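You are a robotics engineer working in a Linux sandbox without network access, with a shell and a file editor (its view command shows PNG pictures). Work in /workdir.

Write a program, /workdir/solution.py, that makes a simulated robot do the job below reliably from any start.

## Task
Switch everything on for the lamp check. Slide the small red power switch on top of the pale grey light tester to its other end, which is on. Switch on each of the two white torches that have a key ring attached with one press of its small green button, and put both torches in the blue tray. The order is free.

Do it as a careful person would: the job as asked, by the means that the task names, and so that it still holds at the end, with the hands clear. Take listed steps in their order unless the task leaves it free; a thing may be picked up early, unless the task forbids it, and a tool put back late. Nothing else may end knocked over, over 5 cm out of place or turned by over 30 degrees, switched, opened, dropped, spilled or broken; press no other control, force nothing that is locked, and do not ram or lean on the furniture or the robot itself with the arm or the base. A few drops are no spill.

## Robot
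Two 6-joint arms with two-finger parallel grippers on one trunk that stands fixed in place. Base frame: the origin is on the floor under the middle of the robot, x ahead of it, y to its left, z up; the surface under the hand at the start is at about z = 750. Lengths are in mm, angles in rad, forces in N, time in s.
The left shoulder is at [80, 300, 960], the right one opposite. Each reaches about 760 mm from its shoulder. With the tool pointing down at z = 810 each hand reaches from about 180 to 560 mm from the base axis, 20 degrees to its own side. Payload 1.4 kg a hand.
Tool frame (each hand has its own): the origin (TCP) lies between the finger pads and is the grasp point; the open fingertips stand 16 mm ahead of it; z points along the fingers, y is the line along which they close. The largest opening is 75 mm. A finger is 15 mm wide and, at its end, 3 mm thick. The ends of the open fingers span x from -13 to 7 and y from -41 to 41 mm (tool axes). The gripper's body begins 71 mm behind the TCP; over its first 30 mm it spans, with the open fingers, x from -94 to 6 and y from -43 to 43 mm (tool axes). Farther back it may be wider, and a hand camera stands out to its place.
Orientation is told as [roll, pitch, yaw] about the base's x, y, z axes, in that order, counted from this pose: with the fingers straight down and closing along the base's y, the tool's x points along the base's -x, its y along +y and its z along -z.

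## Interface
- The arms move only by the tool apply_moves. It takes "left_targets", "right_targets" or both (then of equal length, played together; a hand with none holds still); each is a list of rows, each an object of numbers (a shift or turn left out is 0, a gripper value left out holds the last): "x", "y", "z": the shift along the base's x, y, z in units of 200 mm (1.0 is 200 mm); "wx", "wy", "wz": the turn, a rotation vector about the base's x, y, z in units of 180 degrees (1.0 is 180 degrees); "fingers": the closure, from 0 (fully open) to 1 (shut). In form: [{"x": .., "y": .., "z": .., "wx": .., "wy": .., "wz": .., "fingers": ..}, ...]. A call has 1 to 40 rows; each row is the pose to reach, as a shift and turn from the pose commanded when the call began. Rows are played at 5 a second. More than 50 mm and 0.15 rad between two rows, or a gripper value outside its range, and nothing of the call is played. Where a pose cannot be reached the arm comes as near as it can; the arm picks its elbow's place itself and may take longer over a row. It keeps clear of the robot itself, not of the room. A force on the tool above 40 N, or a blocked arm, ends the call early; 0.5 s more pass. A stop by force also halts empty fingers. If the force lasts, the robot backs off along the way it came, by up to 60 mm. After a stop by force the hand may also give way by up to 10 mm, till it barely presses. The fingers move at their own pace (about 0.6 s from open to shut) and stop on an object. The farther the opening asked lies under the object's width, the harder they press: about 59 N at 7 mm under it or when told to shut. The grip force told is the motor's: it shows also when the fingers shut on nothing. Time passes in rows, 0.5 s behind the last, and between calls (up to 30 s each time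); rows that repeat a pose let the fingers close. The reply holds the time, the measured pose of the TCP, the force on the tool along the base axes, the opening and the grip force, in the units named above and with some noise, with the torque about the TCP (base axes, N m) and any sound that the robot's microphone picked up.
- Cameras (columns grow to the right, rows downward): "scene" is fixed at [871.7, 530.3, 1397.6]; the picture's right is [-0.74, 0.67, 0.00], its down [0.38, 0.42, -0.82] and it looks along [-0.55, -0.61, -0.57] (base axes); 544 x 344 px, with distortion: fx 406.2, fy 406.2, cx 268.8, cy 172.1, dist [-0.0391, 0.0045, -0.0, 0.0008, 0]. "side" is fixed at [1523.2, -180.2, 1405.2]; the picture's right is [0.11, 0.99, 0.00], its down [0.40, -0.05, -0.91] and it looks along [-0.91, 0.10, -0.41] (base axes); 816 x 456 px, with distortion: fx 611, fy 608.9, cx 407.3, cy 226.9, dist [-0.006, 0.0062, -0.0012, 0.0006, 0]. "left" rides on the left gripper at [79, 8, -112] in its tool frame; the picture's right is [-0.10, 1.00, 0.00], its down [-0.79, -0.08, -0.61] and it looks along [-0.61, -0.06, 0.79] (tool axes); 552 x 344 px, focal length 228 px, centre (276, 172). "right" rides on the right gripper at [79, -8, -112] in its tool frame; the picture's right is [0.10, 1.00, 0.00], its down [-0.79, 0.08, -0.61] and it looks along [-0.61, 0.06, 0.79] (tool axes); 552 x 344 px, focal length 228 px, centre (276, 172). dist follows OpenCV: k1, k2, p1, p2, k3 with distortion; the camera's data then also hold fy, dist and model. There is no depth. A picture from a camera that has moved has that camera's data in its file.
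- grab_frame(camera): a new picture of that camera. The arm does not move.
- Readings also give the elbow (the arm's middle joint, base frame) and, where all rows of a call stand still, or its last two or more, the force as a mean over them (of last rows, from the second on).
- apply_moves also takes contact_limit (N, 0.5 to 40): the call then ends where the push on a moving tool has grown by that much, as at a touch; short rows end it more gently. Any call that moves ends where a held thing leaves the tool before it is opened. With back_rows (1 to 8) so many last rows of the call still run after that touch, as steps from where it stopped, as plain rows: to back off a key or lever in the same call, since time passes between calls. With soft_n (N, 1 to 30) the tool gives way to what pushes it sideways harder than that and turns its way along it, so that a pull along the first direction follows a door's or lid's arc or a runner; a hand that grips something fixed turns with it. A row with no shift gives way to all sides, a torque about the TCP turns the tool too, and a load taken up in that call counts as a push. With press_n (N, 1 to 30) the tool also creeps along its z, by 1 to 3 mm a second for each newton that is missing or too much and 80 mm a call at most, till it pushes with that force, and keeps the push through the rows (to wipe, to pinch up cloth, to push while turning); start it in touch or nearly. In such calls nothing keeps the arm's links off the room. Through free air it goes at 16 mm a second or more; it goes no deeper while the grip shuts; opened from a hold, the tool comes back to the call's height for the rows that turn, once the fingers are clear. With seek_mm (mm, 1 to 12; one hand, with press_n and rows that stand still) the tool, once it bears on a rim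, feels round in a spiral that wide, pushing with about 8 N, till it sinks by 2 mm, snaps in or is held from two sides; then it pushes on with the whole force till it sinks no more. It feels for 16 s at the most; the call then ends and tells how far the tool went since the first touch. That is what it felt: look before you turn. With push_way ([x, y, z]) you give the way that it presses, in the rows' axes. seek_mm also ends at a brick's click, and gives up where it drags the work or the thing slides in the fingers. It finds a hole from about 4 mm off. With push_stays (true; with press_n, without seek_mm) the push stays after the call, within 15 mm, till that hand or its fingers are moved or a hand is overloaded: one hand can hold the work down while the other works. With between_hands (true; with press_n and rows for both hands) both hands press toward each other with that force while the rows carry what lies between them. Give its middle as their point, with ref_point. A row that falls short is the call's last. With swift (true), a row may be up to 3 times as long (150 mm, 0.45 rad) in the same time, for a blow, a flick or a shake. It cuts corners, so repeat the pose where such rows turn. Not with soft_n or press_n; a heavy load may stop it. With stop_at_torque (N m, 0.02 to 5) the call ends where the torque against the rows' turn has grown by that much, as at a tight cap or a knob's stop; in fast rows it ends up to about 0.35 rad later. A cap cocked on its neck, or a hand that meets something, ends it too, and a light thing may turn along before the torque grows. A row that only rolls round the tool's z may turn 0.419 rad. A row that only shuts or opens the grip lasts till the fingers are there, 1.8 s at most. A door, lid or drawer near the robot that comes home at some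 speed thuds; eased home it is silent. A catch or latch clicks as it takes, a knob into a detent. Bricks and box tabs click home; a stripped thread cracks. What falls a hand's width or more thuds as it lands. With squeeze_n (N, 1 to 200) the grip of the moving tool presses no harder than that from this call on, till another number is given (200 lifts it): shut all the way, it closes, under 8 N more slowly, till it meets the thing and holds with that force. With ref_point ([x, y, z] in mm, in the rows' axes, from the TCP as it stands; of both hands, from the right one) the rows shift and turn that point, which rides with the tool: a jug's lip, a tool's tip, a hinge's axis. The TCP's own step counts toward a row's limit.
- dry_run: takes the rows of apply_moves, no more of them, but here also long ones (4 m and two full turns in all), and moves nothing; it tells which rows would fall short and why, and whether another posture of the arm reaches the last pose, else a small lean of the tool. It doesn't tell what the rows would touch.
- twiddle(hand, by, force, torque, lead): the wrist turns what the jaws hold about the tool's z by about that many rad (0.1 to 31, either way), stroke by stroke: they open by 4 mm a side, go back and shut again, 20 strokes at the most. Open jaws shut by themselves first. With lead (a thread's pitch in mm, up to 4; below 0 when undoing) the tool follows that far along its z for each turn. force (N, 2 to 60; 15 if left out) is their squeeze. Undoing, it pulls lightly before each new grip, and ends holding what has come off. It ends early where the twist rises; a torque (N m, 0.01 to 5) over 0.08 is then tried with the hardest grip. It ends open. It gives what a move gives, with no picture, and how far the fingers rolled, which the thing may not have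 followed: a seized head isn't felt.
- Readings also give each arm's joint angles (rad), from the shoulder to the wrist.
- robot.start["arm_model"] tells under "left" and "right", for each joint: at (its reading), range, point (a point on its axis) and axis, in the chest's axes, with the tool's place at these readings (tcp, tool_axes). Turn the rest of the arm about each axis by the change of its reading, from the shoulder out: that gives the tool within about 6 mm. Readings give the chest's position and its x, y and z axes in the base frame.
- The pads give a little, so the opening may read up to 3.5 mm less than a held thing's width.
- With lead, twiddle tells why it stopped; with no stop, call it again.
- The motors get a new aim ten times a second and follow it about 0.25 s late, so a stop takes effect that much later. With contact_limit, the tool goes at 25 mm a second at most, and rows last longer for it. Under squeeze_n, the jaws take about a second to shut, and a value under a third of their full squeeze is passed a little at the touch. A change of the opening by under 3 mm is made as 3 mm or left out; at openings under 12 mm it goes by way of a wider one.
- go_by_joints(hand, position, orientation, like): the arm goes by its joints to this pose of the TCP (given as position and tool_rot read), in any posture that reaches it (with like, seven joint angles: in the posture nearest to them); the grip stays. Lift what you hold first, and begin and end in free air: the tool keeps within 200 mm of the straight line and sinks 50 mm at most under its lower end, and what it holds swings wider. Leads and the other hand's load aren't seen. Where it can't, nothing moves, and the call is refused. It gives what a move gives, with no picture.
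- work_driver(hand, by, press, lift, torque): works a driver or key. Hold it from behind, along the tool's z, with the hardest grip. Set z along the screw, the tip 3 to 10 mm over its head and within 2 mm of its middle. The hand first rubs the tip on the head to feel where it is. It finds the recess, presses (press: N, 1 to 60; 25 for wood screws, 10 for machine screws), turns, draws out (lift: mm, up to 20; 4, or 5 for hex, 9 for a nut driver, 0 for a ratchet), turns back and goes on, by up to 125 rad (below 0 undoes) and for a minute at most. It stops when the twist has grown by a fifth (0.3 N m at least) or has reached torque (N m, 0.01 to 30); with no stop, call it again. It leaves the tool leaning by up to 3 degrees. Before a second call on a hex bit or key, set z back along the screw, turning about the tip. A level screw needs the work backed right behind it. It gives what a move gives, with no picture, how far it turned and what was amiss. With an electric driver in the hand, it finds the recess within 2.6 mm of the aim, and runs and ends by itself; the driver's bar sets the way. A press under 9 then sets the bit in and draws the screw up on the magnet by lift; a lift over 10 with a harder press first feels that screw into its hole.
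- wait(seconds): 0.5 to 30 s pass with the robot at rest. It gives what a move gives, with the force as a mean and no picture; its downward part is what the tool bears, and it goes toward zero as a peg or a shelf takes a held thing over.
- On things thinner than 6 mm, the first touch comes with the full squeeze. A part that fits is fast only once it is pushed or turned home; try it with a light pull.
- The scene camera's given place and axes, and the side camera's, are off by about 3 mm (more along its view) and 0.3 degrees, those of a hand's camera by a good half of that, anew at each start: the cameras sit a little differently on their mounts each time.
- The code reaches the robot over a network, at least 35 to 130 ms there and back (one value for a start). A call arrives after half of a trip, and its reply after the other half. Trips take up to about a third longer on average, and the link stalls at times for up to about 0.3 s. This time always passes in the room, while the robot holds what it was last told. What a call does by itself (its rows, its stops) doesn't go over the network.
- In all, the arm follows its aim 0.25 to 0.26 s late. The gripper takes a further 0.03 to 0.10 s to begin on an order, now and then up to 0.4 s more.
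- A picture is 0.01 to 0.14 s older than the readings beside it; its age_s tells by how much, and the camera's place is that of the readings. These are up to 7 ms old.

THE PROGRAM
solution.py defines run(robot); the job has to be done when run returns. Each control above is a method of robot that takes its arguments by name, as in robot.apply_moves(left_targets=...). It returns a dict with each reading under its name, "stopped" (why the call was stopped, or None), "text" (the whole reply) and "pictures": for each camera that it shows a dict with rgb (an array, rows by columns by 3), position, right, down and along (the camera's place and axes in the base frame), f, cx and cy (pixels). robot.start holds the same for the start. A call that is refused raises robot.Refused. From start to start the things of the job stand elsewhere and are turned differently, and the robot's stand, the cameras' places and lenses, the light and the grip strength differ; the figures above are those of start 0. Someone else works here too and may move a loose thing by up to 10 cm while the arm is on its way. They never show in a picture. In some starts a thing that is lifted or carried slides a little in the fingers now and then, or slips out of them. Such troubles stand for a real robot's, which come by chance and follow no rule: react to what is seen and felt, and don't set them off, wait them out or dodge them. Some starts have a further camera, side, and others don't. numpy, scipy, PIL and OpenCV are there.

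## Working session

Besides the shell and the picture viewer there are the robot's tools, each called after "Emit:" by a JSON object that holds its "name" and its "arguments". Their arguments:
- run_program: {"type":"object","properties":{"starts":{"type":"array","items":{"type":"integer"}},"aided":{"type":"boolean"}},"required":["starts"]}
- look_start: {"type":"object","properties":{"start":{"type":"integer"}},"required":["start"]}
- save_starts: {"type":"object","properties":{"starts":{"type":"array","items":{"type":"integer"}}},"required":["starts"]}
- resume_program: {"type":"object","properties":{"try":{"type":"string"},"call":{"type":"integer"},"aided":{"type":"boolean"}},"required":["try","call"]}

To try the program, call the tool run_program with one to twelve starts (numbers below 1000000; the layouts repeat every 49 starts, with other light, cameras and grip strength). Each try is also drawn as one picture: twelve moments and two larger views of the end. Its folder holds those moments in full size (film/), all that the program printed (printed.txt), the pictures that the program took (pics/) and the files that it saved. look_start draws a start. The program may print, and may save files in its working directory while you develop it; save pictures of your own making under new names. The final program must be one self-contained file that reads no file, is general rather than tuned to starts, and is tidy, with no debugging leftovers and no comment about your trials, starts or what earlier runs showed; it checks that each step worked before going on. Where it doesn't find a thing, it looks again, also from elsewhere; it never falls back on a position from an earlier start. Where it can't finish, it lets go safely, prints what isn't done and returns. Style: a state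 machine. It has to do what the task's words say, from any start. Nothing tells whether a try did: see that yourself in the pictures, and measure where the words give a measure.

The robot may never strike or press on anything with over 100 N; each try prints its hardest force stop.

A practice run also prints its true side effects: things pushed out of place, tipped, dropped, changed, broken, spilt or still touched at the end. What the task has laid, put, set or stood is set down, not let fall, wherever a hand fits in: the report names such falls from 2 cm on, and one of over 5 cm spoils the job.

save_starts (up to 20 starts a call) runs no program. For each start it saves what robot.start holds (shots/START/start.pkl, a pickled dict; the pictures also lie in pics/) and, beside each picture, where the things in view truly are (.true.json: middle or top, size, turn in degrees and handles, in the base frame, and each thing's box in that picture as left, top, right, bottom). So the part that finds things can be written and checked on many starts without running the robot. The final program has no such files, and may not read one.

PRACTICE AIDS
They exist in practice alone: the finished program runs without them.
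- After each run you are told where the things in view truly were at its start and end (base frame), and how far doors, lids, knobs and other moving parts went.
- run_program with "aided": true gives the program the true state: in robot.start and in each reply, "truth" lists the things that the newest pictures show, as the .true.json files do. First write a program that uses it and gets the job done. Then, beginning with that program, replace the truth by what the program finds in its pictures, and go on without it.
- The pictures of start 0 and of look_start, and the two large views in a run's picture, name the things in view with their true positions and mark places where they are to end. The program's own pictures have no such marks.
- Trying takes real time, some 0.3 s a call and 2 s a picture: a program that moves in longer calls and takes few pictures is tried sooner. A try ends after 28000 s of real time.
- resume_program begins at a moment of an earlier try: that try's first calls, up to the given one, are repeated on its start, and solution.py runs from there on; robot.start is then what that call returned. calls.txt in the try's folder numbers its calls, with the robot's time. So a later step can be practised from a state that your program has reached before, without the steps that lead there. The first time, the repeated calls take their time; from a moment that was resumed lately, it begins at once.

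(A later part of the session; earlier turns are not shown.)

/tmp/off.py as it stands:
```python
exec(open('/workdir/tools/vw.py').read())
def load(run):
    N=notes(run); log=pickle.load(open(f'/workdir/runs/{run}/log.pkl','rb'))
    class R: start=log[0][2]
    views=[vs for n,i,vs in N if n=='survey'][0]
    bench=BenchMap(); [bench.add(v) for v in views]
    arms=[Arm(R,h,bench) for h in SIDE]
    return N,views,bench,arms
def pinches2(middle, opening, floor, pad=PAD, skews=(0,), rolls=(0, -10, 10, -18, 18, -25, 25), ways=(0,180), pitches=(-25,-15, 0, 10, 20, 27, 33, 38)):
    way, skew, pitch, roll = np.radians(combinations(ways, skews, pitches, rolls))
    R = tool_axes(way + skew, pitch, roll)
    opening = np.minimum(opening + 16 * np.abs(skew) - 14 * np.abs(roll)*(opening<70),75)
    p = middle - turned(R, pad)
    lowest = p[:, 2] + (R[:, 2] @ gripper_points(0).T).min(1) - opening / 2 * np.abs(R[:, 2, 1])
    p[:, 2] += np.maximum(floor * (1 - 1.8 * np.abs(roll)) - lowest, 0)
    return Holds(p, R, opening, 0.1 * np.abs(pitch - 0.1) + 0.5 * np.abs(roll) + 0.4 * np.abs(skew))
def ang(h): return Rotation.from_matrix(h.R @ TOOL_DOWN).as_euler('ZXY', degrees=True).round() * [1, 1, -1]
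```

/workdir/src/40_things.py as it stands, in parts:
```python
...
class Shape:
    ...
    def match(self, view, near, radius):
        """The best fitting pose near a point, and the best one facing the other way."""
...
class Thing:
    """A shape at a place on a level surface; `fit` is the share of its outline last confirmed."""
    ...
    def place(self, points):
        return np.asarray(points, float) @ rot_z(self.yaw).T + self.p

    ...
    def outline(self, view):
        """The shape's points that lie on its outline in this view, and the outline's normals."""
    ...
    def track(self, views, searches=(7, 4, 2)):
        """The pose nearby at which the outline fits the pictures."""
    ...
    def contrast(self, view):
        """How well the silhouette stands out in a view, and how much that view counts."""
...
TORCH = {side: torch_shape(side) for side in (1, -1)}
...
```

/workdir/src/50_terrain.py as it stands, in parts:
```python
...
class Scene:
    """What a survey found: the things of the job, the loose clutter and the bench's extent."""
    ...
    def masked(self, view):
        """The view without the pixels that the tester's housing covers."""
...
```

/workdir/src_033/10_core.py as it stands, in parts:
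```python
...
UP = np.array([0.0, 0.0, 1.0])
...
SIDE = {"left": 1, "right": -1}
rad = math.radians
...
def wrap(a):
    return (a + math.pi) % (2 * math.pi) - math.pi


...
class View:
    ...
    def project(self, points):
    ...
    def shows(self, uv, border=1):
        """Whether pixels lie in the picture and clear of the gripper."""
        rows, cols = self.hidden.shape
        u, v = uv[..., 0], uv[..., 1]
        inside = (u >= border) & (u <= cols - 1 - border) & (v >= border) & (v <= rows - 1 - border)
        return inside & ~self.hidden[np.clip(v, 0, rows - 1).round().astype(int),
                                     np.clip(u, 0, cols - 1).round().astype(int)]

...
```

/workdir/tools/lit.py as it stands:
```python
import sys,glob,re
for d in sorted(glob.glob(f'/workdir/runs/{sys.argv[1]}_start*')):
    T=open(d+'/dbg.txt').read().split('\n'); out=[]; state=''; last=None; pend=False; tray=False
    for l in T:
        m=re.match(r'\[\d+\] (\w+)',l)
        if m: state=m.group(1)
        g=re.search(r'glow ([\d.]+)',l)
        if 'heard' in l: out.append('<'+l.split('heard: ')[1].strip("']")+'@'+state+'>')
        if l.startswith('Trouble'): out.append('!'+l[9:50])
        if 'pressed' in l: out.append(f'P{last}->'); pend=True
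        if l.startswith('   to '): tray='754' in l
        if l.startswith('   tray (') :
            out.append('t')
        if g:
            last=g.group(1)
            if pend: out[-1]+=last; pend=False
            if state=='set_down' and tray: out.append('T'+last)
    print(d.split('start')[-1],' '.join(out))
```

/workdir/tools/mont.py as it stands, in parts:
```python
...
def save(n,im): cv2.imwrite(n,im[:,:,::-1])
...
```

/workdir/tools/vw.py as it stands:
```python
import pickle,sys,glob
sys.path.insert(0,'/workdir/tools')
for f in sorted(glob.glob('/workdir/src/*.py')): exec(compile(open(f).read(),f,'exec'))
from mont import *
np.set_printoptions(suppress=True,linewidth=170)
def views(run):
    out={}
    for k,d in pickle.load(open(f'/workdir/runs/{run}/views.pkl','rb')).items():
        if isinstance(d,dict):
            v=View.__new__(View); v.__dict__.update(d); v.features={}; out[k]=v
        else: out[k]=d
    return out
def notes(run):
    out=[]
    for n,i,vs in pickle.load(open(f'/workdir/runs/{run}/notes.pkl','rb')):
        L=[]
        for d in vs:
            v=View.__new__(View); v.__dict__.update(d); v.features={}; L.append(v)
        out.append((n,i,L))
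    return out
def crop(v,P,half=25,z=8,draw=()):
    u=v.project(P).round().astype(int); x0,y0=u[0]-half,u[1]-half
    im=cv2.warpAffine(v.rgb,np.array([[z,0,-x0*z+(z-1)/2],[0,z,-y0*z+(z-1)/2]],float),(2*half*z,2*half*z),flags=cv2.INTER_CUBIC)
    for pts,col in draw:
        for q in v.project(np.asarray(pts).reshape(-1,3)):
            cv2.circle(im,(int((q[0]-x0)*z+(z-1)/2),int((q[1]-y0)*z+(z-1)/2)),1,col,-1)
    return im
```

Emit:
{"name": "run_program", "arguments": {"starts": [990031,990032,990080,990081]}}

```text
start 990031: the program ran to its end; ended at 473 s after 357 calls; force stops 0; side effects: none; picture: runs/036_start990031/film.png
truly, at the start (base frame, mm): tester power slider middle [547.0, 221.0, 817.0], slid to 0.0 (shut 0.0, open 10.0); torch middle [457.0, 0.0, 762.0], turned -179.0 degrees; blue parts tray middle [442.0, -129.0, 770.0], turned -162.0 degrees; torch middle [621.0, 120.0, 762.0], turned -146.0 degrees; light tester middle [490.0, 250.0, 781.0], turned -90.0 degrees; press ram middle [690.0, 470.0, 910.0], slid to -0.0 (shut 0.0, open 52.0); press lever middle [639.0, 512.0, 1002.0], turned to -0.0 degrees (shut 0.0, open 100.0); mating upper half middle [674.0, 137.0, 757.0], turned 44.0 degrees; index card middle [610.0, -570.0, 751.0], turned 90.0 degrees; lower shell middle [685.0, 99.0, 757.0], turned 67.0 degrees; hair tie middle [767.0, -362.0, 811.0], turned 90.0 degrees; microfibre cloth middle [398.0, -663.0, 753.0], its own corners [[506.0, -765.0, 753.0], [501.0, -561.0, 753.0], [295.0, -565.0, 753.0], [300.0, -769.0, 754.0]], 100% lying open; tuck box lid middle [770.0, -370.0, 804.0], turned to -0.0 degrees (shut 0.0, open 150.0); tuck box middle [767.0, -370.0, 777.0], turned 90.0 degrees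; screw jar middle [560.0, 660.0, 780.0], turned 90.0 degrees; light module middle [684.0, 39.0, 757.0], turned -131.0 degrees
truly, at the end (base frame, mm): tester power slider middle [557.0, 221.0, 817.0], slid to 10.0 (shut 0.0, open 10.0); torch button middle [436.0, -83.0, 768.0], slid to -0.0 (shut 0.0, open 1.0); torch middle [430.0, -94.0, 766.0], turned 122.0 degrees; blue parts tray middle [442.0, -129.0, 770.0], turned -162.0 degrees; torch middle [435.0, -173.0, 767.0], turned -118.0 degrees; light tester middle [490.0, 250.0, 781.0], turned -90.0 degrees; press ram middle [690.0, 470.0, 910.0], slid to -0.0 (shut 0.0, open 52.0); press lever middle [639.0, 512.0, 1002.0], turned to -0.0 degrees (shut 0.0, open 100.0); mating upper half middle [675.0, 137.0, 757.0], turned 45.0 degrees; index card middle [610.0, -570.0, 751.0], turned 90.0 degrees; lower shell middle [685.0, 99.0, 757.0], turned 66.0 degrees; hair tie middle [767.0, -362.0, 811.0], turned 90.0 degrees; microfibre cloth middle [398.0, -663.0, 753.0], its own corners [[506.0, -765.0, 753.0], [501.0, -561.0, 753.0], [295.0, -565.0, 753.0], [300.0, -769.0, 754.0]], 100% lying open; tuck box lid middle [770.0, -370.0, 804.0], turned to -0.0 degrees (shut 0.0, open 150.0); tuck box middle [767.0, -370.0, 777.0], turned 90.0 degrees; screw jar middle [560.0, 660.0, 780.0], turned 90.0 degrees
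truly, parts that move: tester power slider slides from 0 (shut) to 10 (open) mm: 0 at the start, 0 to 10 on the way, 10 at the end; press ram slides from 0 (shut) to 52 (open) mm: -0 at the start, -0 to -0 on the way, -0 at the end; press lever turns from 0 (shut) to 100 (open) degrees: -0 at the start, -0 to -0 on the way, -0 at the end; tuck box lid turns from 0 (shut) to 150 (open) degrees: -0 at the start, -0 to -0 on the way, -0 at the end; torch button slides from 0 (shut) to 1 (open) mm: -0 at the start, -0 to 0.3 on the way, -0 at the end; screwdriver direction slider slides from 0 (shut) to 7 (open) mm: 0 at the start, 0 to 0 on the way, 0 at the end
Done.

start 990032: the program ran to its end; ended at 357 s after 265 calls; force stops 0; side effects: none; picture: runs/036_start990032/film.png
truly, at the start (base frame, mm): tester power slider middle [547.0, 221.0, 817.0], slid to 0.0 (shut 0.0, open 10.0); torch middle [423.0, 138.0, 762.0], turned -31.0 degrees; blue parts tray middle [387.0, -234.0, 770.0], turned -63.0 degrees; torch middle [573.0, 188.0, 762.0], turned 3.0 degrees; light tester middle [490.0, 250.0, 781.0], turned -90.0 degrees; press ram middle [690.0, 470.0, 910.0], slid to -0.0 (shut 0.0, open 52.0); mating upper half middle [670.0, 138.0, 757.0], turned 41.0 degrees; press lever middle [639.0, 512.0, 1002.0], turned to -0.0 degrees (shut 0.0, open 100.0); index card middle [610.0, -570.0, 751.0], turned 90.0 degrees; lower shell middle [685.0, 99.0, 757.0], turned 71.0 degrees; microfibre cloth middle [398.0, -663.0, 753.0], its own corners [[506.0, -765.0, 753.0], [501.0, -561.0, 753.0], [295.0, -565.0, 753.0], [300.0, -769.0, 754.0]], 100% lying open; tuck box lid middle [770.0, -370.0, 804.0], turned to -0.0 degrees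 (shut 0.0, open 150.0); tuck box middle [767.0, -370.0, 777.0], turned 90.0 degrees; light module middle [684.0, 39.0, 757.0], turned -131.0 degrees; mating upper half middle [749.0, 135.0, 755.0], turned 161.0 degrees; screw jar middle [560.0, 660.0, 780.0], turned 90.0 degrees
truly, at the end (base frame, mm): tester power slider middle [557.0, 221.0, 817.0], slid to 10.0 (shut 0.0, open 10.0); torch middle [427.0, -215.0, 766.0], turned 29.0 degrees; blue parts tray middle [393.0, -228.0, 770.0], turned -63.0 degrees; torch middle [370.0, -264.0, 766.0], turned -46.0 degrees; light tester middle [490.0, 250.0, 781.0], turned -90.0 degrees; mating upper half middle [670.0, 138.0, 757.0], turned 41.0 degrees; press ram middle [690.0, 470.0, 910.0], slid to -0.0 (shut 0.0, open 52.0); press lever middle [639.0, 512.0, 1002.0], turned to -0.0 degrees (shut 0.0, open 100.0); lower shell middle [685.0, 99.0, 757.0], turned 71.0 degrees; index card middle [610.0, -570.0, 751.0], turned 90.0 degrees; hair tie middle [767.0, -362.0, 811.0], turned 90.0 degrees; microfibre cloth middle [398.0, -663.0, 753.0], its own corners [[506.0, -765.0, 753.0], [501.0, -561.0, 753.0], [295.0, -565.0, 753.0], [300.0, -769.0, 754.0]], 100% lying open; tuck box lid middle [770.0, -370.0, 804.0], turned to -0.0 degrees (shut 0.0, open 150.0); tuck box middle [767.0, -370.0, 777.0], turned 90.0 degrees; light module middle [684.0, 39.0, 757.0], turned -131.0 degrees; mating upper half middle [749.0, 135.0, 755.0], turned 161.0 degrees
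truly, parts that move: tester power slider slides from 0 (shut) to 10 (open) mm: 0 at the start, 0 to 10 on the way, 10 at the end; press ram slides from 0 (shut) to 52 (open) mm: -0 at the start, -0 to -0 on the way, -0 at the end; press lever turns from 0 (shut) to 100 (open) degrees: -0 at the start, -0 to -0 on the way, -0 at the end; tuck box lid turns from 0 (shut) to 150 (open) degrees: -0 at the start, -0 to -0 on the way, -0 at the end; torch button slides from 0 (shut) to 1 (open) mm: -0 at the start, -0 to -0 on the way, -0 at the end; screwdriver direction slider slides from 0 (shut) to 7 (open) mm: 0 at the start, 0 to 0 on the way, 0 at the end
Done.

start 990080: the program ran to its end; ended at 436 s after 319 calls; force stops 0; side effects: none; picture: runs/036_start990080/film.png
truly, at the start (base frame, mm): tester power slider middle [547.0, 221.0, 817.0], slid to 0.0 (shut 0.0, open 10.0); torch middle [457.0, 0.0, 762.0], turned -179.0 degrees; blue parts tray middle [442.0, -129.0, 770.0], turned -162.0 degrees; torch middle [621.0, 120.0, 762.0], turned -146.0 degrees; light tester middle [490.0, 250.0, 781.0], turned -90.0 degrees; press ram middle [690.0, 470.0, 910.0], slid to -0.0 (shut 0.0, open 52.0); press lever middle [639.0, 512.0, 1002.0], turned to -0.0 degrees (shut 0.0, open 100.0); mating upper half middle [674.0, 137.0, 757.0], turned 44.0 degrees; index card middle [610.0, -570.0, 751.0], turned 90.0 degrees; lower shell middle [685.0, 99.0, 757.0], turned 67.0 degrees; hair tie middle [767.0, -362.0, 811.0], turned 90.0 degrees; microfibre cloth middle [398.0, -663.0, 753.0], its own corners [[506.0, -765.0, 753.0], [501.0, -561.0, 753.0], [295.0, -565.0, 753.0], [300.0, -769.0, 754.0]], 100% lying open; tuck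 box lid middle [770.0, -370.0, 804.0], turned to -0.0 degrees (shut 0.0, open 150.0); tuck box middle [767.0, -370.0, 777.0], turned 90.0 degrees; screw jar middle [560.0, 660.0, 780.0], turned 90.0 degrees; light module middle [684.0, 39.0, 757.0], turned -131.0 degrees
truly, at the end (base frame, mm): tester power slider middle [557.0, 221.0, 817.0], slid to 10.0 (shut 0.0, open 10.0); torch button middle [437.0, -82.0, 768.0], slid to -0.0 (shut 0.0, open 1.0); torch middle [432.0, -94.0, 766.0], turned 123.0 degrees; blue parts tray middle [442.0, -129.0, 770.0], turned -162.0 degrees; torch middle [433.0, -165.0, 766.0], turned -176.0 degrees; light tester middle [490.0, 250.0, 781.0], turned -90.0 degrees; press ram middle [690.0, 470.0, 910.0], slid to -0.0 (shut 0.0, open 52.0); press lever middle [639.0, 512.0, 1002.0], turned to -0.0 degrees (shut 0.0, open 100.0); mating upper half middle [675.0, 137.0, 757.0], turned 45.0 degrees; index card middle [610.0, -570.0, 751.0], turned 90.0 degrees; lower shell middle [685.0, 99.0, 757.0], turned 67.0 degrees; hair tie middle [767.0, -362.0, 811.0], turned 90.0 degrees; microfibre cloth middle [398.0, -663.0, 753.0], its own corners [[506.0, -765.0, 753.0], [501.0, -561.0, 753.0], [295.0, -565.0, 753.0], [300.0, -769.0, 754.0]], 100% lying open; tuck box lid middle [770.0, -370.0, 804.0], turned to -0.0 degrees (shut 0.0, open 150.0); tuck box middle [767.0, -370.0, 777.0], turned 90.0 degrees; screw jar middle [560.0, 660.0, 780.0], turned 90.0 degrees
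truly, parts that move: tester power slider slides from 0 (shut) to 10 (open) mm: 0 at the start, 0 to 10 on the way, 10 at the end; press ram slides from 0 (shut) to 52 (open) mm: -0 at the start, -0 to -0 on the way, -0 at the end; press lever turns from 0 (shut) to 100 (open) degrees: -0 at the start, -0 to -0 on the way, -0 at the end; tuck box lid turns from 0 (shut) to 150 (open) degrees: -0 at the start, -0 to -0 on the way, -0 at the end; torch button slides from 0 (shut) to 1 (open) mm: -0 at the start, -0 to -0 on the way, -0 at the end; screwdriver direction slider slides from 0 (shut) to 7 (open) mm: 0 at the start, 0 to 0 on the way, 0 at the end
Done.

start 990081: the program ran to its end; ended at 535 s after 383 calls; force stops 0; side effects: none; picture: runs/036_start990081/film.png
truly, at the start (base frame, mm): tester power slider middle [547.0, 221.0, 817.0], slid to 0.0 (shut 0.0, open 10.0); torch middle [423.0, 138.0, 762.0], turned -31.0 degrees; blue parts tray middle [387.0, -234.0, 770.0], turned -63.0 degrees; torch middle [573.0, 188.0, 762.0], turned 3.0 degrees; light tester middle [490.0, 250.0, 781.0], turned -90.0 degrees; press ram middle [690.0, 470.0, 910.0], slid to -0.0 (shut 0.0, open 52.0); mating upper half middle [670.0, 138.0, 757.0], turned 41.0 degrees; press lever middle [639.0, 512.0, 1002.0], turned to -0.0 degrees (shut 0.0, open 100.0); index card middle [610.0, -570.0, 751.0], turned 90.0 degrees; lower shell middle [685.0, 99.0, 757.0], turned 71.0 degrees; hair tie middle [767.0, -362.0, 811.0], turned 90.0 degrees; microfibre cloth middle [398.0, -663.0, 753.0], its own corners [[506.0, -765.0, 753.0], [501.0, -561.0, 753.0], [295.0, -565.0, 753.0], [300.0, -769.0, 754.0]], 100% lying open; tuck box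 lid middle [770.0, -370.0, 804.0], turned to -0.0 degrees (shut 0.0, open 150.0); tuck box middle [767.0, -370.0, 777.0], turned 90.0 degrees; light module middle [684.0, 39.0, 757.0], turned -131.0 degrees; mating upper half middle [749.0, 135.0, 755.0], turned 161.0 degrees
truly, at the end (base frame, mm): tester power slider middle [557.0, 222.0, 817.0], slid to 10.0 (shut 0.0, open 10.0); torch middle [418.0, -218.0, 767.0], turned 30.0 degrees; blue parts tray middle [387.0, -234.0, 770.0], turned -63.0 degrees; torch middle [361.0, -269.0, 766.0], turned -47.0 degrees; light tester middle [490.0, 251.0, 781.0], turned -90.0 degrees; mating upper half middle [670.0, 138.0, 757.0], turned 41.0 degrees; press ram middle [690.0, 470.0, 910.0], slid to -0.0 (shut 0.0, open 52.0); press lever middle [639.0, 512.0, 1002.0], turned to -0.0 degrees (shut 0.0, open 100.0); lower shell middle [685.0, 99.0, 757.0], turned 71.0 degrees; index card middle [610.0, -570.0, 751.0], turned 90.0 degrees; hair tie middle [767.0, -362.0, 811.0], turned 90.0 degrees; microfibre cloth middle [398.0, -663.0, 753.0], its own corners [[506.0, -765.0, 753.0], [501.0, -561.0, 753.0], [295.0, -565.0, 753.0], [300.0, -769.0, 754.0]], 100% lying open; tuck box lid middle [770.0, -370.0, 804.0], turned to -0.0 degrees (shut 0.0, open 150.0); tuck box middle [767.0, -370.0, 777.0], turned 90.0 degrees; light module middle [684.0, 39.0, 757.0], turned -131.0 degrees; mating upper half middle [749.0, 135.0, 755.0], turned 161.0 degrees
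truly, parts that move: tester power slider slides from 0 (shut) to 10 (open) mm: 0 at the start, 0 to 10 on the way, 10 at the end; press ram slides from 0 (shut) to 52 (open) mm: -0 at the start, -0 to -0 on the way, -0 at the end; press lever turns from 0 (shut) to 100 (open) degrees: -0 at the start, -0 to -0 on the way, -0 at the end; tuck box lid turns from 0 (shut) to 150 (open) degrees: -0 at the start, -0 to -0 on the way, -0 at the end; torch button slides from 0 (shut) to 1 (open) mm: -0 at the start, -0 to -0 on the way, -0 at the end; screwdriver direction slider slides from 0 (shut) to 7 (open) mm: 0 at the start, 0 to 0 on the way, 0 at the end; screwdriver run key slides from 0 (shut) to 2 (open) mm: -0 at the start, -0 to -0 on the way, -0 at the end
Trouble: the right arm was stopped: stopped in row 23 (right hand): the held thing left the tool; the commanded pose is now the measured one
Trouble: the fingers did not close on the torch
Done.
```

```bash
cd /workdir; python tools/lit.py 036; for s in 990031 990032 990080 990081; do echo == $s; grep -B2 -A13 '\] nudge' runs/036_start$s/dbg.txt | grep -v 'watch\|cand\|nudged\|miss' | cut -c1-75 | uniq; done; echo; grep -B14 -A60 'Trouble: the right arm' runs/036_start990081/dbg.txt | grep -v 'watch' | cut -c1-200
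```

```text
990031 P1.56->3.0 t T1.15 <click@press> P1.5->2.82 t T1.21
990032 <click@press> P1.53->3.03 t T1.67 <click@press> P1.38->2.81 t T1.56
990080 <click@press> P1.54->2.91 t T1.15 <click@press> P1.48->2.91 t T1.13
990081 <click@press> P1.47->3.15 !the right arm was stopped: stopped in row t T2.85 !the fingers did not close on the torch <click@press> P1.25->2.85 t T1.61
== 990031
   plan nudge left [100.   0.  33.] ease 0.3
   sight [457.1  -1.1 750. ] -179.3 fit 0.82 contrast 0.72 ring 0.93 slot -
[88] nudge
   sight [457.1  -1.1 750. ] -179.3 fit 0.82 contrast 0.62 ring 0.89 slot -
   sight [457.1  -1.1 750. ] -179.3 fit 0.82 contrast 0.62 ring 0.95 slot -
   sight [406.7  -6.2 750. ] -174.2 fit 0.84 contrast 0.76 ring 0.91 slot -
[119] choose
   plan nudge left [100.   0.  38.] ease 0.3
--
   plan nudge left [100.   0.  38.] ease 0.3
   sight [407.3  -9.8 750. ] -173.0 fit 0.57 contrast 0.67 ring 0.92 slot -
[124] nudge
   sight [407.3  -9.8 750. ] -173.0 fit 0.57 contrast 0.61 ring 0.87 slot -
   sight [407.3  -9.8 750. ] -173.0 fit 0.57 contrast 0.53 ring 0.98 slot -
   sight [358.4 -24.1 750. ] -166.2 fit 0.61 contrast 0.69 ring 1.0 slot -0
[158] choose
   plan nudge left [100.   0.  38.] ease 0.3
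   sight [358.4 -24.2 750. ] -166.6 fit 0.65 contrast 0.7 ring 0.97 slot -0
[160] nudge
   sight [358.4 -24.2 750. ] -166.6 fit 0.65 contrast 0.54 ring 0.97 slot -
   sight [358.4 -24.2 750. ] -166.6 fit 0.65 contrast 0.37 ring 0.69 slot -
   sight [309.9 -39.8 750. ] -162.5 fit 0.64 contrast 0.7 ring 0.92 slot -0
[189] choose
   plan pick right [180. -25.  10.] ease 0.19
== 990032
   plan nudge left [-0. 15. 27.] ease 0.3
   sight [572.9 188.7 750. ] 3.0 fit 0.9 contrast 0.54 ring 0.97 slot 0.19 
[177] nudge
   sight [572.9 188.7 750. ] 3.0 fit 0.9 contrast 0.0 ring 0.84 slot 0.07 g
   sight [572.9 188.7 750. ] 3.0 fit 0.9 contrast 0.0 ring 0.92 slot 0.35 g
   sight [615.  179.7 750. ] 16.2 fit 0.94 contrast 0.72 ring 0.35 slot 0.3
[210] choose
   plan pick left [ 0. 25. 38.] ease 0.3
== 990080
   plan nudge left [100.   0.  33.] ease 0.3
   sight [457.7  -0.8 750. ] -179.4 fit 0.79 contrast 0.71 ring 0.93 slot -
[92] nudge
   sight [457.7  -0.8 750. ] -179.4 fit 0.79 contrast 0.63 ring 0.85 slot -
   sight [457.7  -0.8 750. ] -179.4 fit 0.79 contrast 0.62 ring 0.83 slot -
   sight [406.7  -7.4 750. ] -170.8 fit 0.77 contrast 0.74 ring 0.97 slot -
[128] choose
   plan nudge left [80.  0. 38.] ease 0.3
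--
   plan nudge left [100.   0.  38.] ease 0.3
   sight [407.6 -11.1 750. ] -170.3 fit 0.51 contrast 0.62 ring 0.92 slot -
[134] nudge
   sight [407.6 -11.1 750. ] -170.3 fit 0.51 contrast 0.6 ring 0.9 slot -0.
   sight [407.6 -11.1 750. ] -170.3 fit 0.51 contrast 0.55 ring 0.61 slot -
   sight [356.2 -21.9 750. ] -155.9 fit 0.7 contrast 0.67 ring 0.92 slot -0
[164] choose
   plan nudge left [180.   0.  10.] ease 0.3
== 990081
   plan nudge left [180.  15.  33.] ease 0.3
   sight [586.6 192.7 750. ] -167.3 fit 0.73 contrast 0.47 ring 0.24 slot 0
[230] nudge
   sight [586.6 192.7 750. ] -167.3 fit 0.73 contrast 0.23 ring 0.06 slot -
   sight [586.6 192.7 750. ] -167.3 fit 0.73 contrast 0.0 ring 0.12 slot -0
   sight [625.9 196.3 750. ] 17.5 fit 0.94 contrast 0.55 ring 0.12 slot 0.2
[266] choose
   plan nudge left [20.  0. 38.] ease 0.3
   sight [627.1 196.7 750. ] 18.1 fit 0.92 contrast 0.75 ring 1.0 slot 0.15
[269] nudge
   sight [627.1 196.7 750. ] 18.1 fit 0.92 contrast 0.25 ring 0.88 slot -0.
   sight [627.1 196.7 750. ] 18.1 fit 0.92 contrast 0.0 ring 0.98 slot 0.0 
   sight [652.6 220.6 750. ] 21.9 fit 0.82 contrast 0.58 ring 0.13 slot 0.2
[305] choose
   plan pick left [-30.  10.  27.] ease 0.23

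   plan pick right [-0. 18. 10.] ease 0.3
   sight [422.1 140.  750. ] -32.4 fit 0.94 contrast 0.68 ring 0.94 slot 0.42 glow 1.27 True 73
[119] pick
   sight [422. 140. 750.] -32.6 fit 0.89 contrast 0.57 ring 0.79 slot 0.43 glow 2.72 True 77
   sight [422.2 139.8 750. ] -32.6 fit 0.67 contrast 0.35 ring 0.76 slot 0.34 glow 1.81 True 81
   miss [-2.1  0.3  0. ] [-0.  -0.1  0. ]
   gripped 28.2 19.7
   gauge [1.  2.4 0. ] -2.0 0.72 True 87
[136] carry
   to [ 418.6 -217.7  754. ] 27 0.95
   >> 90 apply_moves ['stopped in row 23 (right hand): the held thing left the tool; the commanded pose is now the measured one']
Trouble: the right arm was stopped: stopped in row 23 (right hand): the held thing left the tool; the commanded pose is now the measured one
[142] recover
[146] survey
      cand [425. -78. 750.] 52 0.65 0.86 True
      cand [572. 189. 750.] 3 0.42 1.0 True
    [(array([490.1, 252. , 750. ]), -1.1), (array([ 386.6, -233.9,  750. ]), 27.2), (array([424.8, -77.9, 750. ]), 52.0), (array([572.3, 189.2, 750. ]), 3.2)] [True, False]
[170] choose
   plan pick right [-0.  0. -0.] ease 0.28
   sight [424.9 -78.  750. ] 52.9 fit 0.91 contrast 0.68 ring 0.66 slot -0.08 glow 1.13 True 114
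[180] pick
   sight [424.8 -78.4 750. ] 53.3 fit 0.82 contrast 0.63 ring 0.67 slot -0.08 glow 3.3 True 118
   sight [424.9 -78.3 750. ] 53.5 fit 0.84 contrast 0.38 ring 0.68 slot -0.01 glow 0.83 True 124
   miss [-0.5  0.7 -0.5] [-0.1  0.2 -0. ]
   gripped 31.1 19.9
   gauge [ 0.2 -0.8  0. ] 1.1 0.89 True 126
[195] carry
   to [ 418.6 -217.5  754. ] 27 0.95
   tray (array([ 386.7, -233.8,  750. ]), 27.0, 0.67, array([0.9, 0.3])) [ 405. -225.  863.] True 130
   gauge [ 0.3 -0.   0. ] -0.2 0.91 True 132
[204] set_down
   lowered [-1.2  0.1  1.9] 30.8
   sight [ 419.5 -219.2  754. ] 25.8 fit 0.79 contrast 0.77 ring 0.0 slot -0.12 glow 2.85 True 143
[218] choose
   plan nudge left [20.  0. 38.] ease 0.3
   sight [591.7 193.9 750. ] -166.9 fit 0.77 contrast 0.46 ring 0.22 slot 0.27 glow 0.97 True 150
[226] choose
   plan nudge left [180.  15.  33.] ease 0.3
   sight [586.6 192.7 750. ] -167.3 fit 0.73 contrast 0.47 ring 0.24 slot 0.23 glow 0.99 True 154
[230] nudge
   sight [586.6 192.7 750. ] -167.3 fit 0.73 contrast 0.23 ring 0.06 slot -0.59 glow 1.17 True 158
   sight [586.6 192.7 750. ] -167.3 fit 0.73 contrast 0.0 ring 0.12 slot -0.05 glow 1.02 True 163
   miss [ 1.6  1.5 -0.2] [-0.1  0.3 -0. ]
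   nudged [-0.4 -4.   1.5] [2.1, -1.3, -0.9]
   nudged [ 0.4 -4.6  0.8] [1.2, -0.5, 0.4]
   nudged [-0.4 -5.8 -0.6] [0.9, -1.6, 0.6]
   nudged [-0.6 -8.1  0.5] [1.8, -0.6, -0.9]
   nudged [ 5.4 -9.5  4. ] [2.2, -1.2, -0.5]
   sight [625.9 196.3 750. ] 17.5 fit 0.94 contrast 0.55 ring 0.12 slot 0.29 glow 0.97 True 182
[266] choose
   plan nudge left [20.  0. 38.] ease 0.3
   sight [627.1 196.7 750. ] 18.1 fit 0.92 contrast 0.75 ring 1.0 slot 0.15 glow 0.98 True 186
[269] nudge
   sight [627.1 196.7 750. ] 18.1 fit 0.92 contrast 0.25 ring 0.88 slot -0.15 glow 0.96 True 190
   sight [627.1 196.7 750. ] 18.1 fit 0.92 contrast 0.0 ring 0.98 slot 0.0 glow 1.1 False 197
   miss [-1.1  0.7 -0.7] [-0.   0.2 -0. ]
   nudged [ 0.2 -0.3  1. ] [0.6, -1.5, 0.4]
   nudged [ 0.7 -1.5  2.7] [0.6, -0.1, -0.3]
   nudged [ 1.2 -0.   1.8] [2.1, -0.7, -0.5]
   nudged [ 0.8 -1.2 -0.4] [0.2, 0.2, 0.0]
   nudged [ 1.4 -1.2 -0.5] [-0.4, 0.4, 0.3]
   sight [652.6 220.6 750. ] 21.9 fit 0.82 contrast 0.58 ring 0.13 slot 0.24 glow 0.97 False 215
```

View /workdir/runs/036_start990081/film.png

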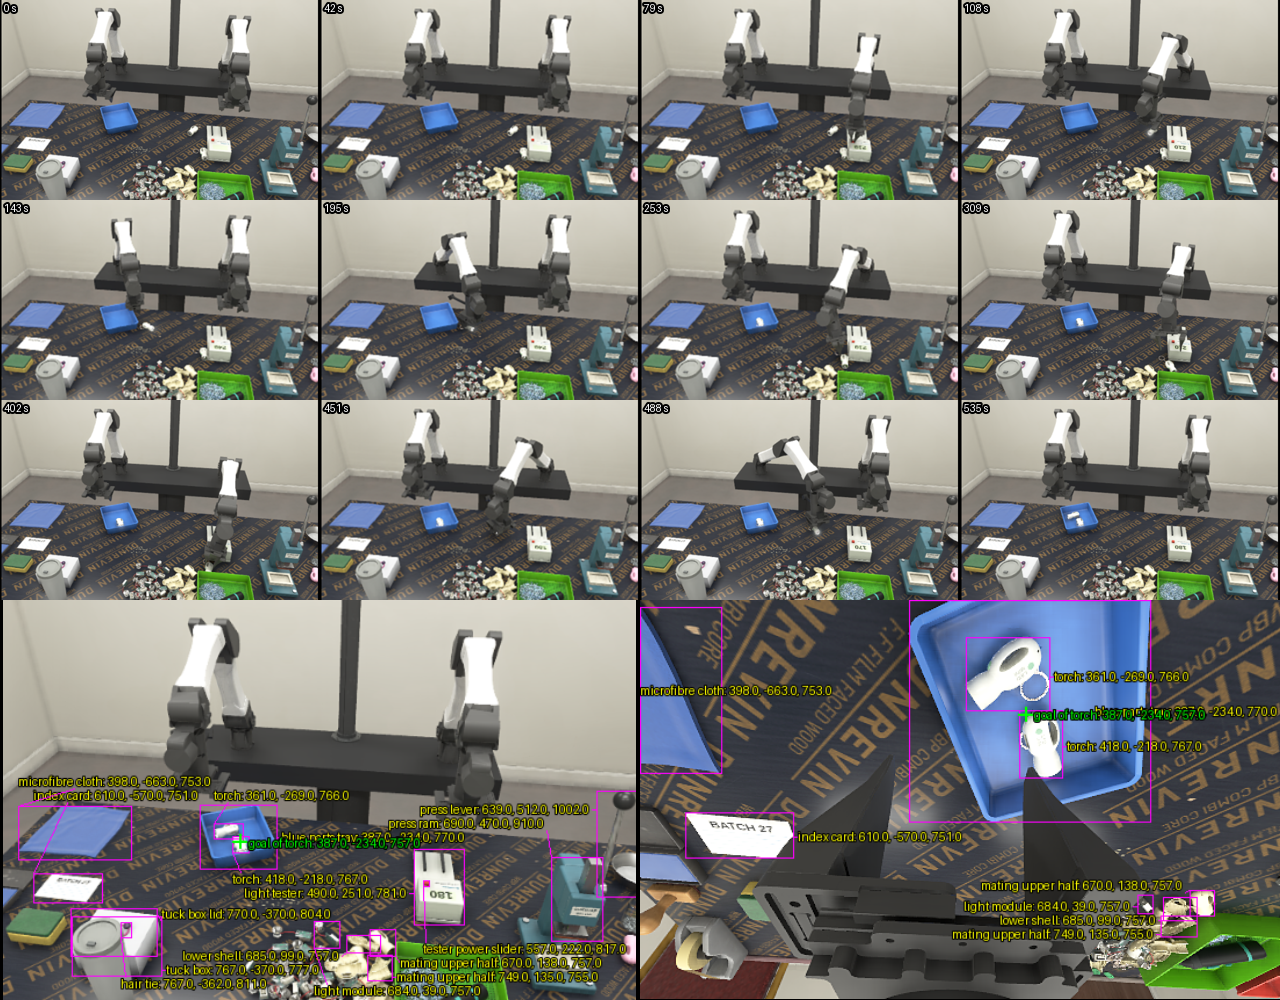

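```bash
cd /workdir; cat > tools/grips.py <<'P'
import glob,re,sys,numpy as np
rows=[]
for pat in sys.argv[1:]:
  for f in sorted(glob.glob(f'/workdir/runs/{pat}_*/dbg.txt')):
    plan=g=None; to=None
    for l in open(f):
        m=re.match(r'\s+plan pick (\w+) \[(.*)\]',l)
        if m: plan=[float(x) for x in m[2].split()]; g=None
        m=re.match(r'\s+miss \[(.*?)\]',l)
        if m: miss=[float(x) for x in m[1].split()]
        m=re.match(r'\s+gripped (\S+)',l)
        if m: g=float(m[1])
        m=re.match(r'\s+to \[(.*)\]',l)
        if m: to=float(m[1].split()[2])>752
        m=re.match(r'\s+lowered .*\] (\S+)',l)
        if m and g: rows.append((f.split('/')[-2],*plan,g,float(m[1]),to,*miss)); g=None
        if 'left the tool' in l and 'Trouble' in l and g: rows.append((f.split('/')[-2],*plan,g,0,to,*miss)); g=None
A=np.array([r[1:] for r in rows],float)
for roll in (0,5,10,18,25):
    k=(np.abs(A[:,1])==roll)&(A[:,3]>26.5)&(A[:,3]<40)
    if k.any(): print('roll',roll,'n',k.sum(),'to tray',int(A[k,5].sum()),'grip pct',np.percentile(A[k,3],[0,10,50,100]).round(1),'loss max',(A[k,3]-A[k,4]).max().round(1))
for r in rows:
    if 26.5<r[4]<30 or r[4]-r[5]>0.5: print(r)
P
python tools/grips.py 028 029 030 031 033 034 035 036
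python - <<'P'
exec(open('/tmp/off.py').read())
N,views,bench,arms=load('036_start990081')
sc=Scene(views,bench)
V={i:vs[0] for n,i,vs in N if n in SIDE}
T=Thing(TORCH[1],[572.3,189.2,750],rad(3.2)); ims=[]
for i in (150,154):
    v=sc.masked(V[i]); t=T.track([v]); print(i,sc.tester.p,t.p,t.yaw,t.fit,t.contrast(v),v.shows(v.project(T.place(T.shape.coarse))).mean())
    for m in T.shape.match(v,T.p,30): print('  ',m.p,math.degrees(wrap(m.yaw)),m.fit,m.contrast(v),v.shows(v.project(m.place(m.shape.coarse))).mean())
    w=copy.copy(v); w.rgb=np.where(v.hidden[...,None],v.rgb*[.6,.6,1],v.rgb).astype(np.uint8)
    ims.append(crop(w,T.p+12*UP,70,5,[(T.place(T.outline(v)[0]),(0,255,0)),(m.place(m.outline(v)[0]),(255,0,0))]))
from PIL import Image
Image.fromarray(np.hstack(ims)).save('/workdir/v/c36.png')
P
```

```text
roll 0 n 142 to tray 105 grip pct [29.9 30.9 31.  31.3] loss max 0.6
roll 10 n 15 to tray 2 grip pct [30.  30.2 30.6 30.8] loss max 0.0
roll 18 n 16 to tray 4 grip pct [28.2 28.2 29.3 31. ] loss max 28.2
roll 25 n 5 to tray 1 grip pct [28.  28.  28.1 28.3] loss max 0.1
('029_start51', 180.0, -25.0, 27.0, 28.0, 28.0, False, 0.1, 2.0, 1.4)
('029_start53', -0.0, 18.0, 10.0, 29.3, 29.3, False, 0.5, -1.6, 0.3)
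('029_start56', 0.0, 25.0, 38.0, 28.2, 28.1, False, -0.9, -0.6, 1.8)
('029_start58', -0.0, 0.0, 10.0, 31.1, 30.5, True, 0.5, 0.0, 0.4)
('030_start60', -0.0, 18.0, 38.0, 29.4, 29.2, False, 0.6, -0.6, 1.2)
('030_start64', 180.0, -25.0, 10.0, 28.1, 28.1, True, -1.0, 1.9, 1.5)
('030_start66', -0.0, 25.0, -0.0, 28.1, 28.1, False, 0.2, -2.3, -0.0)
('031_start654321', -0.0, 18.0, 20.0, 28.4, 28.4, False, -1.4, 0.1, 0.2)
('031_start70', -0.0, -18.0, 38.0, 29.7, 29.7, False, -0.6, -0.7, 0.8)
('031_start73', -0.0, 18.0, 10.0, 28.3, 28.3, False, 1.0, -0.7, 1.9)
('033_start36', -0.0, 18.0, 10.0, 29.2, 28.8, True, -0.4, -0.1, 0.4)
('034_start36', -0.0, 18.0, 10.0, 29.2, 28.2, True, -1.8, -0.1, 0.7)
('035_start960024', 180.0, -18.0, 33.0, 29.3, 29.3, False, -0.9, -0.0, 1.2)
('035_start960029', -0.0, -18.0, 38.0, 29.7, 29.7, False, -0.5, -2.3, 1.1)
('035_start960043', 90.0, 0.0, 33.0, 63.2, 62.6, False, -0.3, -0.3, -0.2)
('035_start980017', 180.0, 0.0, 10.0, 31.0, 30.4, True, 2.1, -0.1, -1.5)
('036_start990031', 180.0, -18.0, -0.0, 28.2, 28.2, False, -0.3, -1.1, -0.9)
('036_start990032', -0.0, 18.0, 10.0, 28.8, 27.6, True, -2.0, 0.0, 0.7)
('036_start990032', 0.0, 25.0, 38.0, 28.3, 28.3, False, -0.7, -1.9, 1.4)
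('036_start990081', -0.0, 18.0, 10.0, 28.2, 0, True, -2.1, 0.3, 0.0)
('036_start990081', -0.0, 0.0, 10.0, 29.9, 29.9, True, -0.8, 0.7, -0.2)
      cand [423. 140. 750.] -31 0.62 0.92 False
      cand [572. 189. 750.] 3 0.46 1.0 False
150 [489.91749208 251.99283875 750.        ] [579.71629658 189.51161381 750.        ] 0.06818216558414404 0.5526315789473685 (np.float32(0.5881243), np.float64(0.44307882600943665)) 0.7666666666666667
   [591.96645141 194.01513461 750.        ] -166.8794553566583 0.8 (np.float32(0.5626693), np.float64(0.3835931968511644)) 0.7666666666666667
   [583.97307852 191.45632646 750.        ] -0.30072468133556834 0.5827814569536424 (np.float32(0.55983764), np.float64(0.42137299004382295)) 0.7833333333333333
154 [489.91749208 251.99283875 750.        ] [572.33620237 189.43179086 750.        ] 0.057921848774078216 0.9403973509933775 (np.float32(0.68769735), np.float64(0.5651262308819179)) 0.8041666666666667
   [572.27314959 189.40493548 750.        ] 3.3809698848938043 0.9337748344370861 (np.float32(0.68638545), np.float64(0.5653684565557201)) 0.7958333333333333
   [586.50587615 192.71374326 750.        ] -167.4241160887897 0.7272727272727273 (np.float32(0.5625769), np.float64(0.5781469647469215)) 0.8416666666666667
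```

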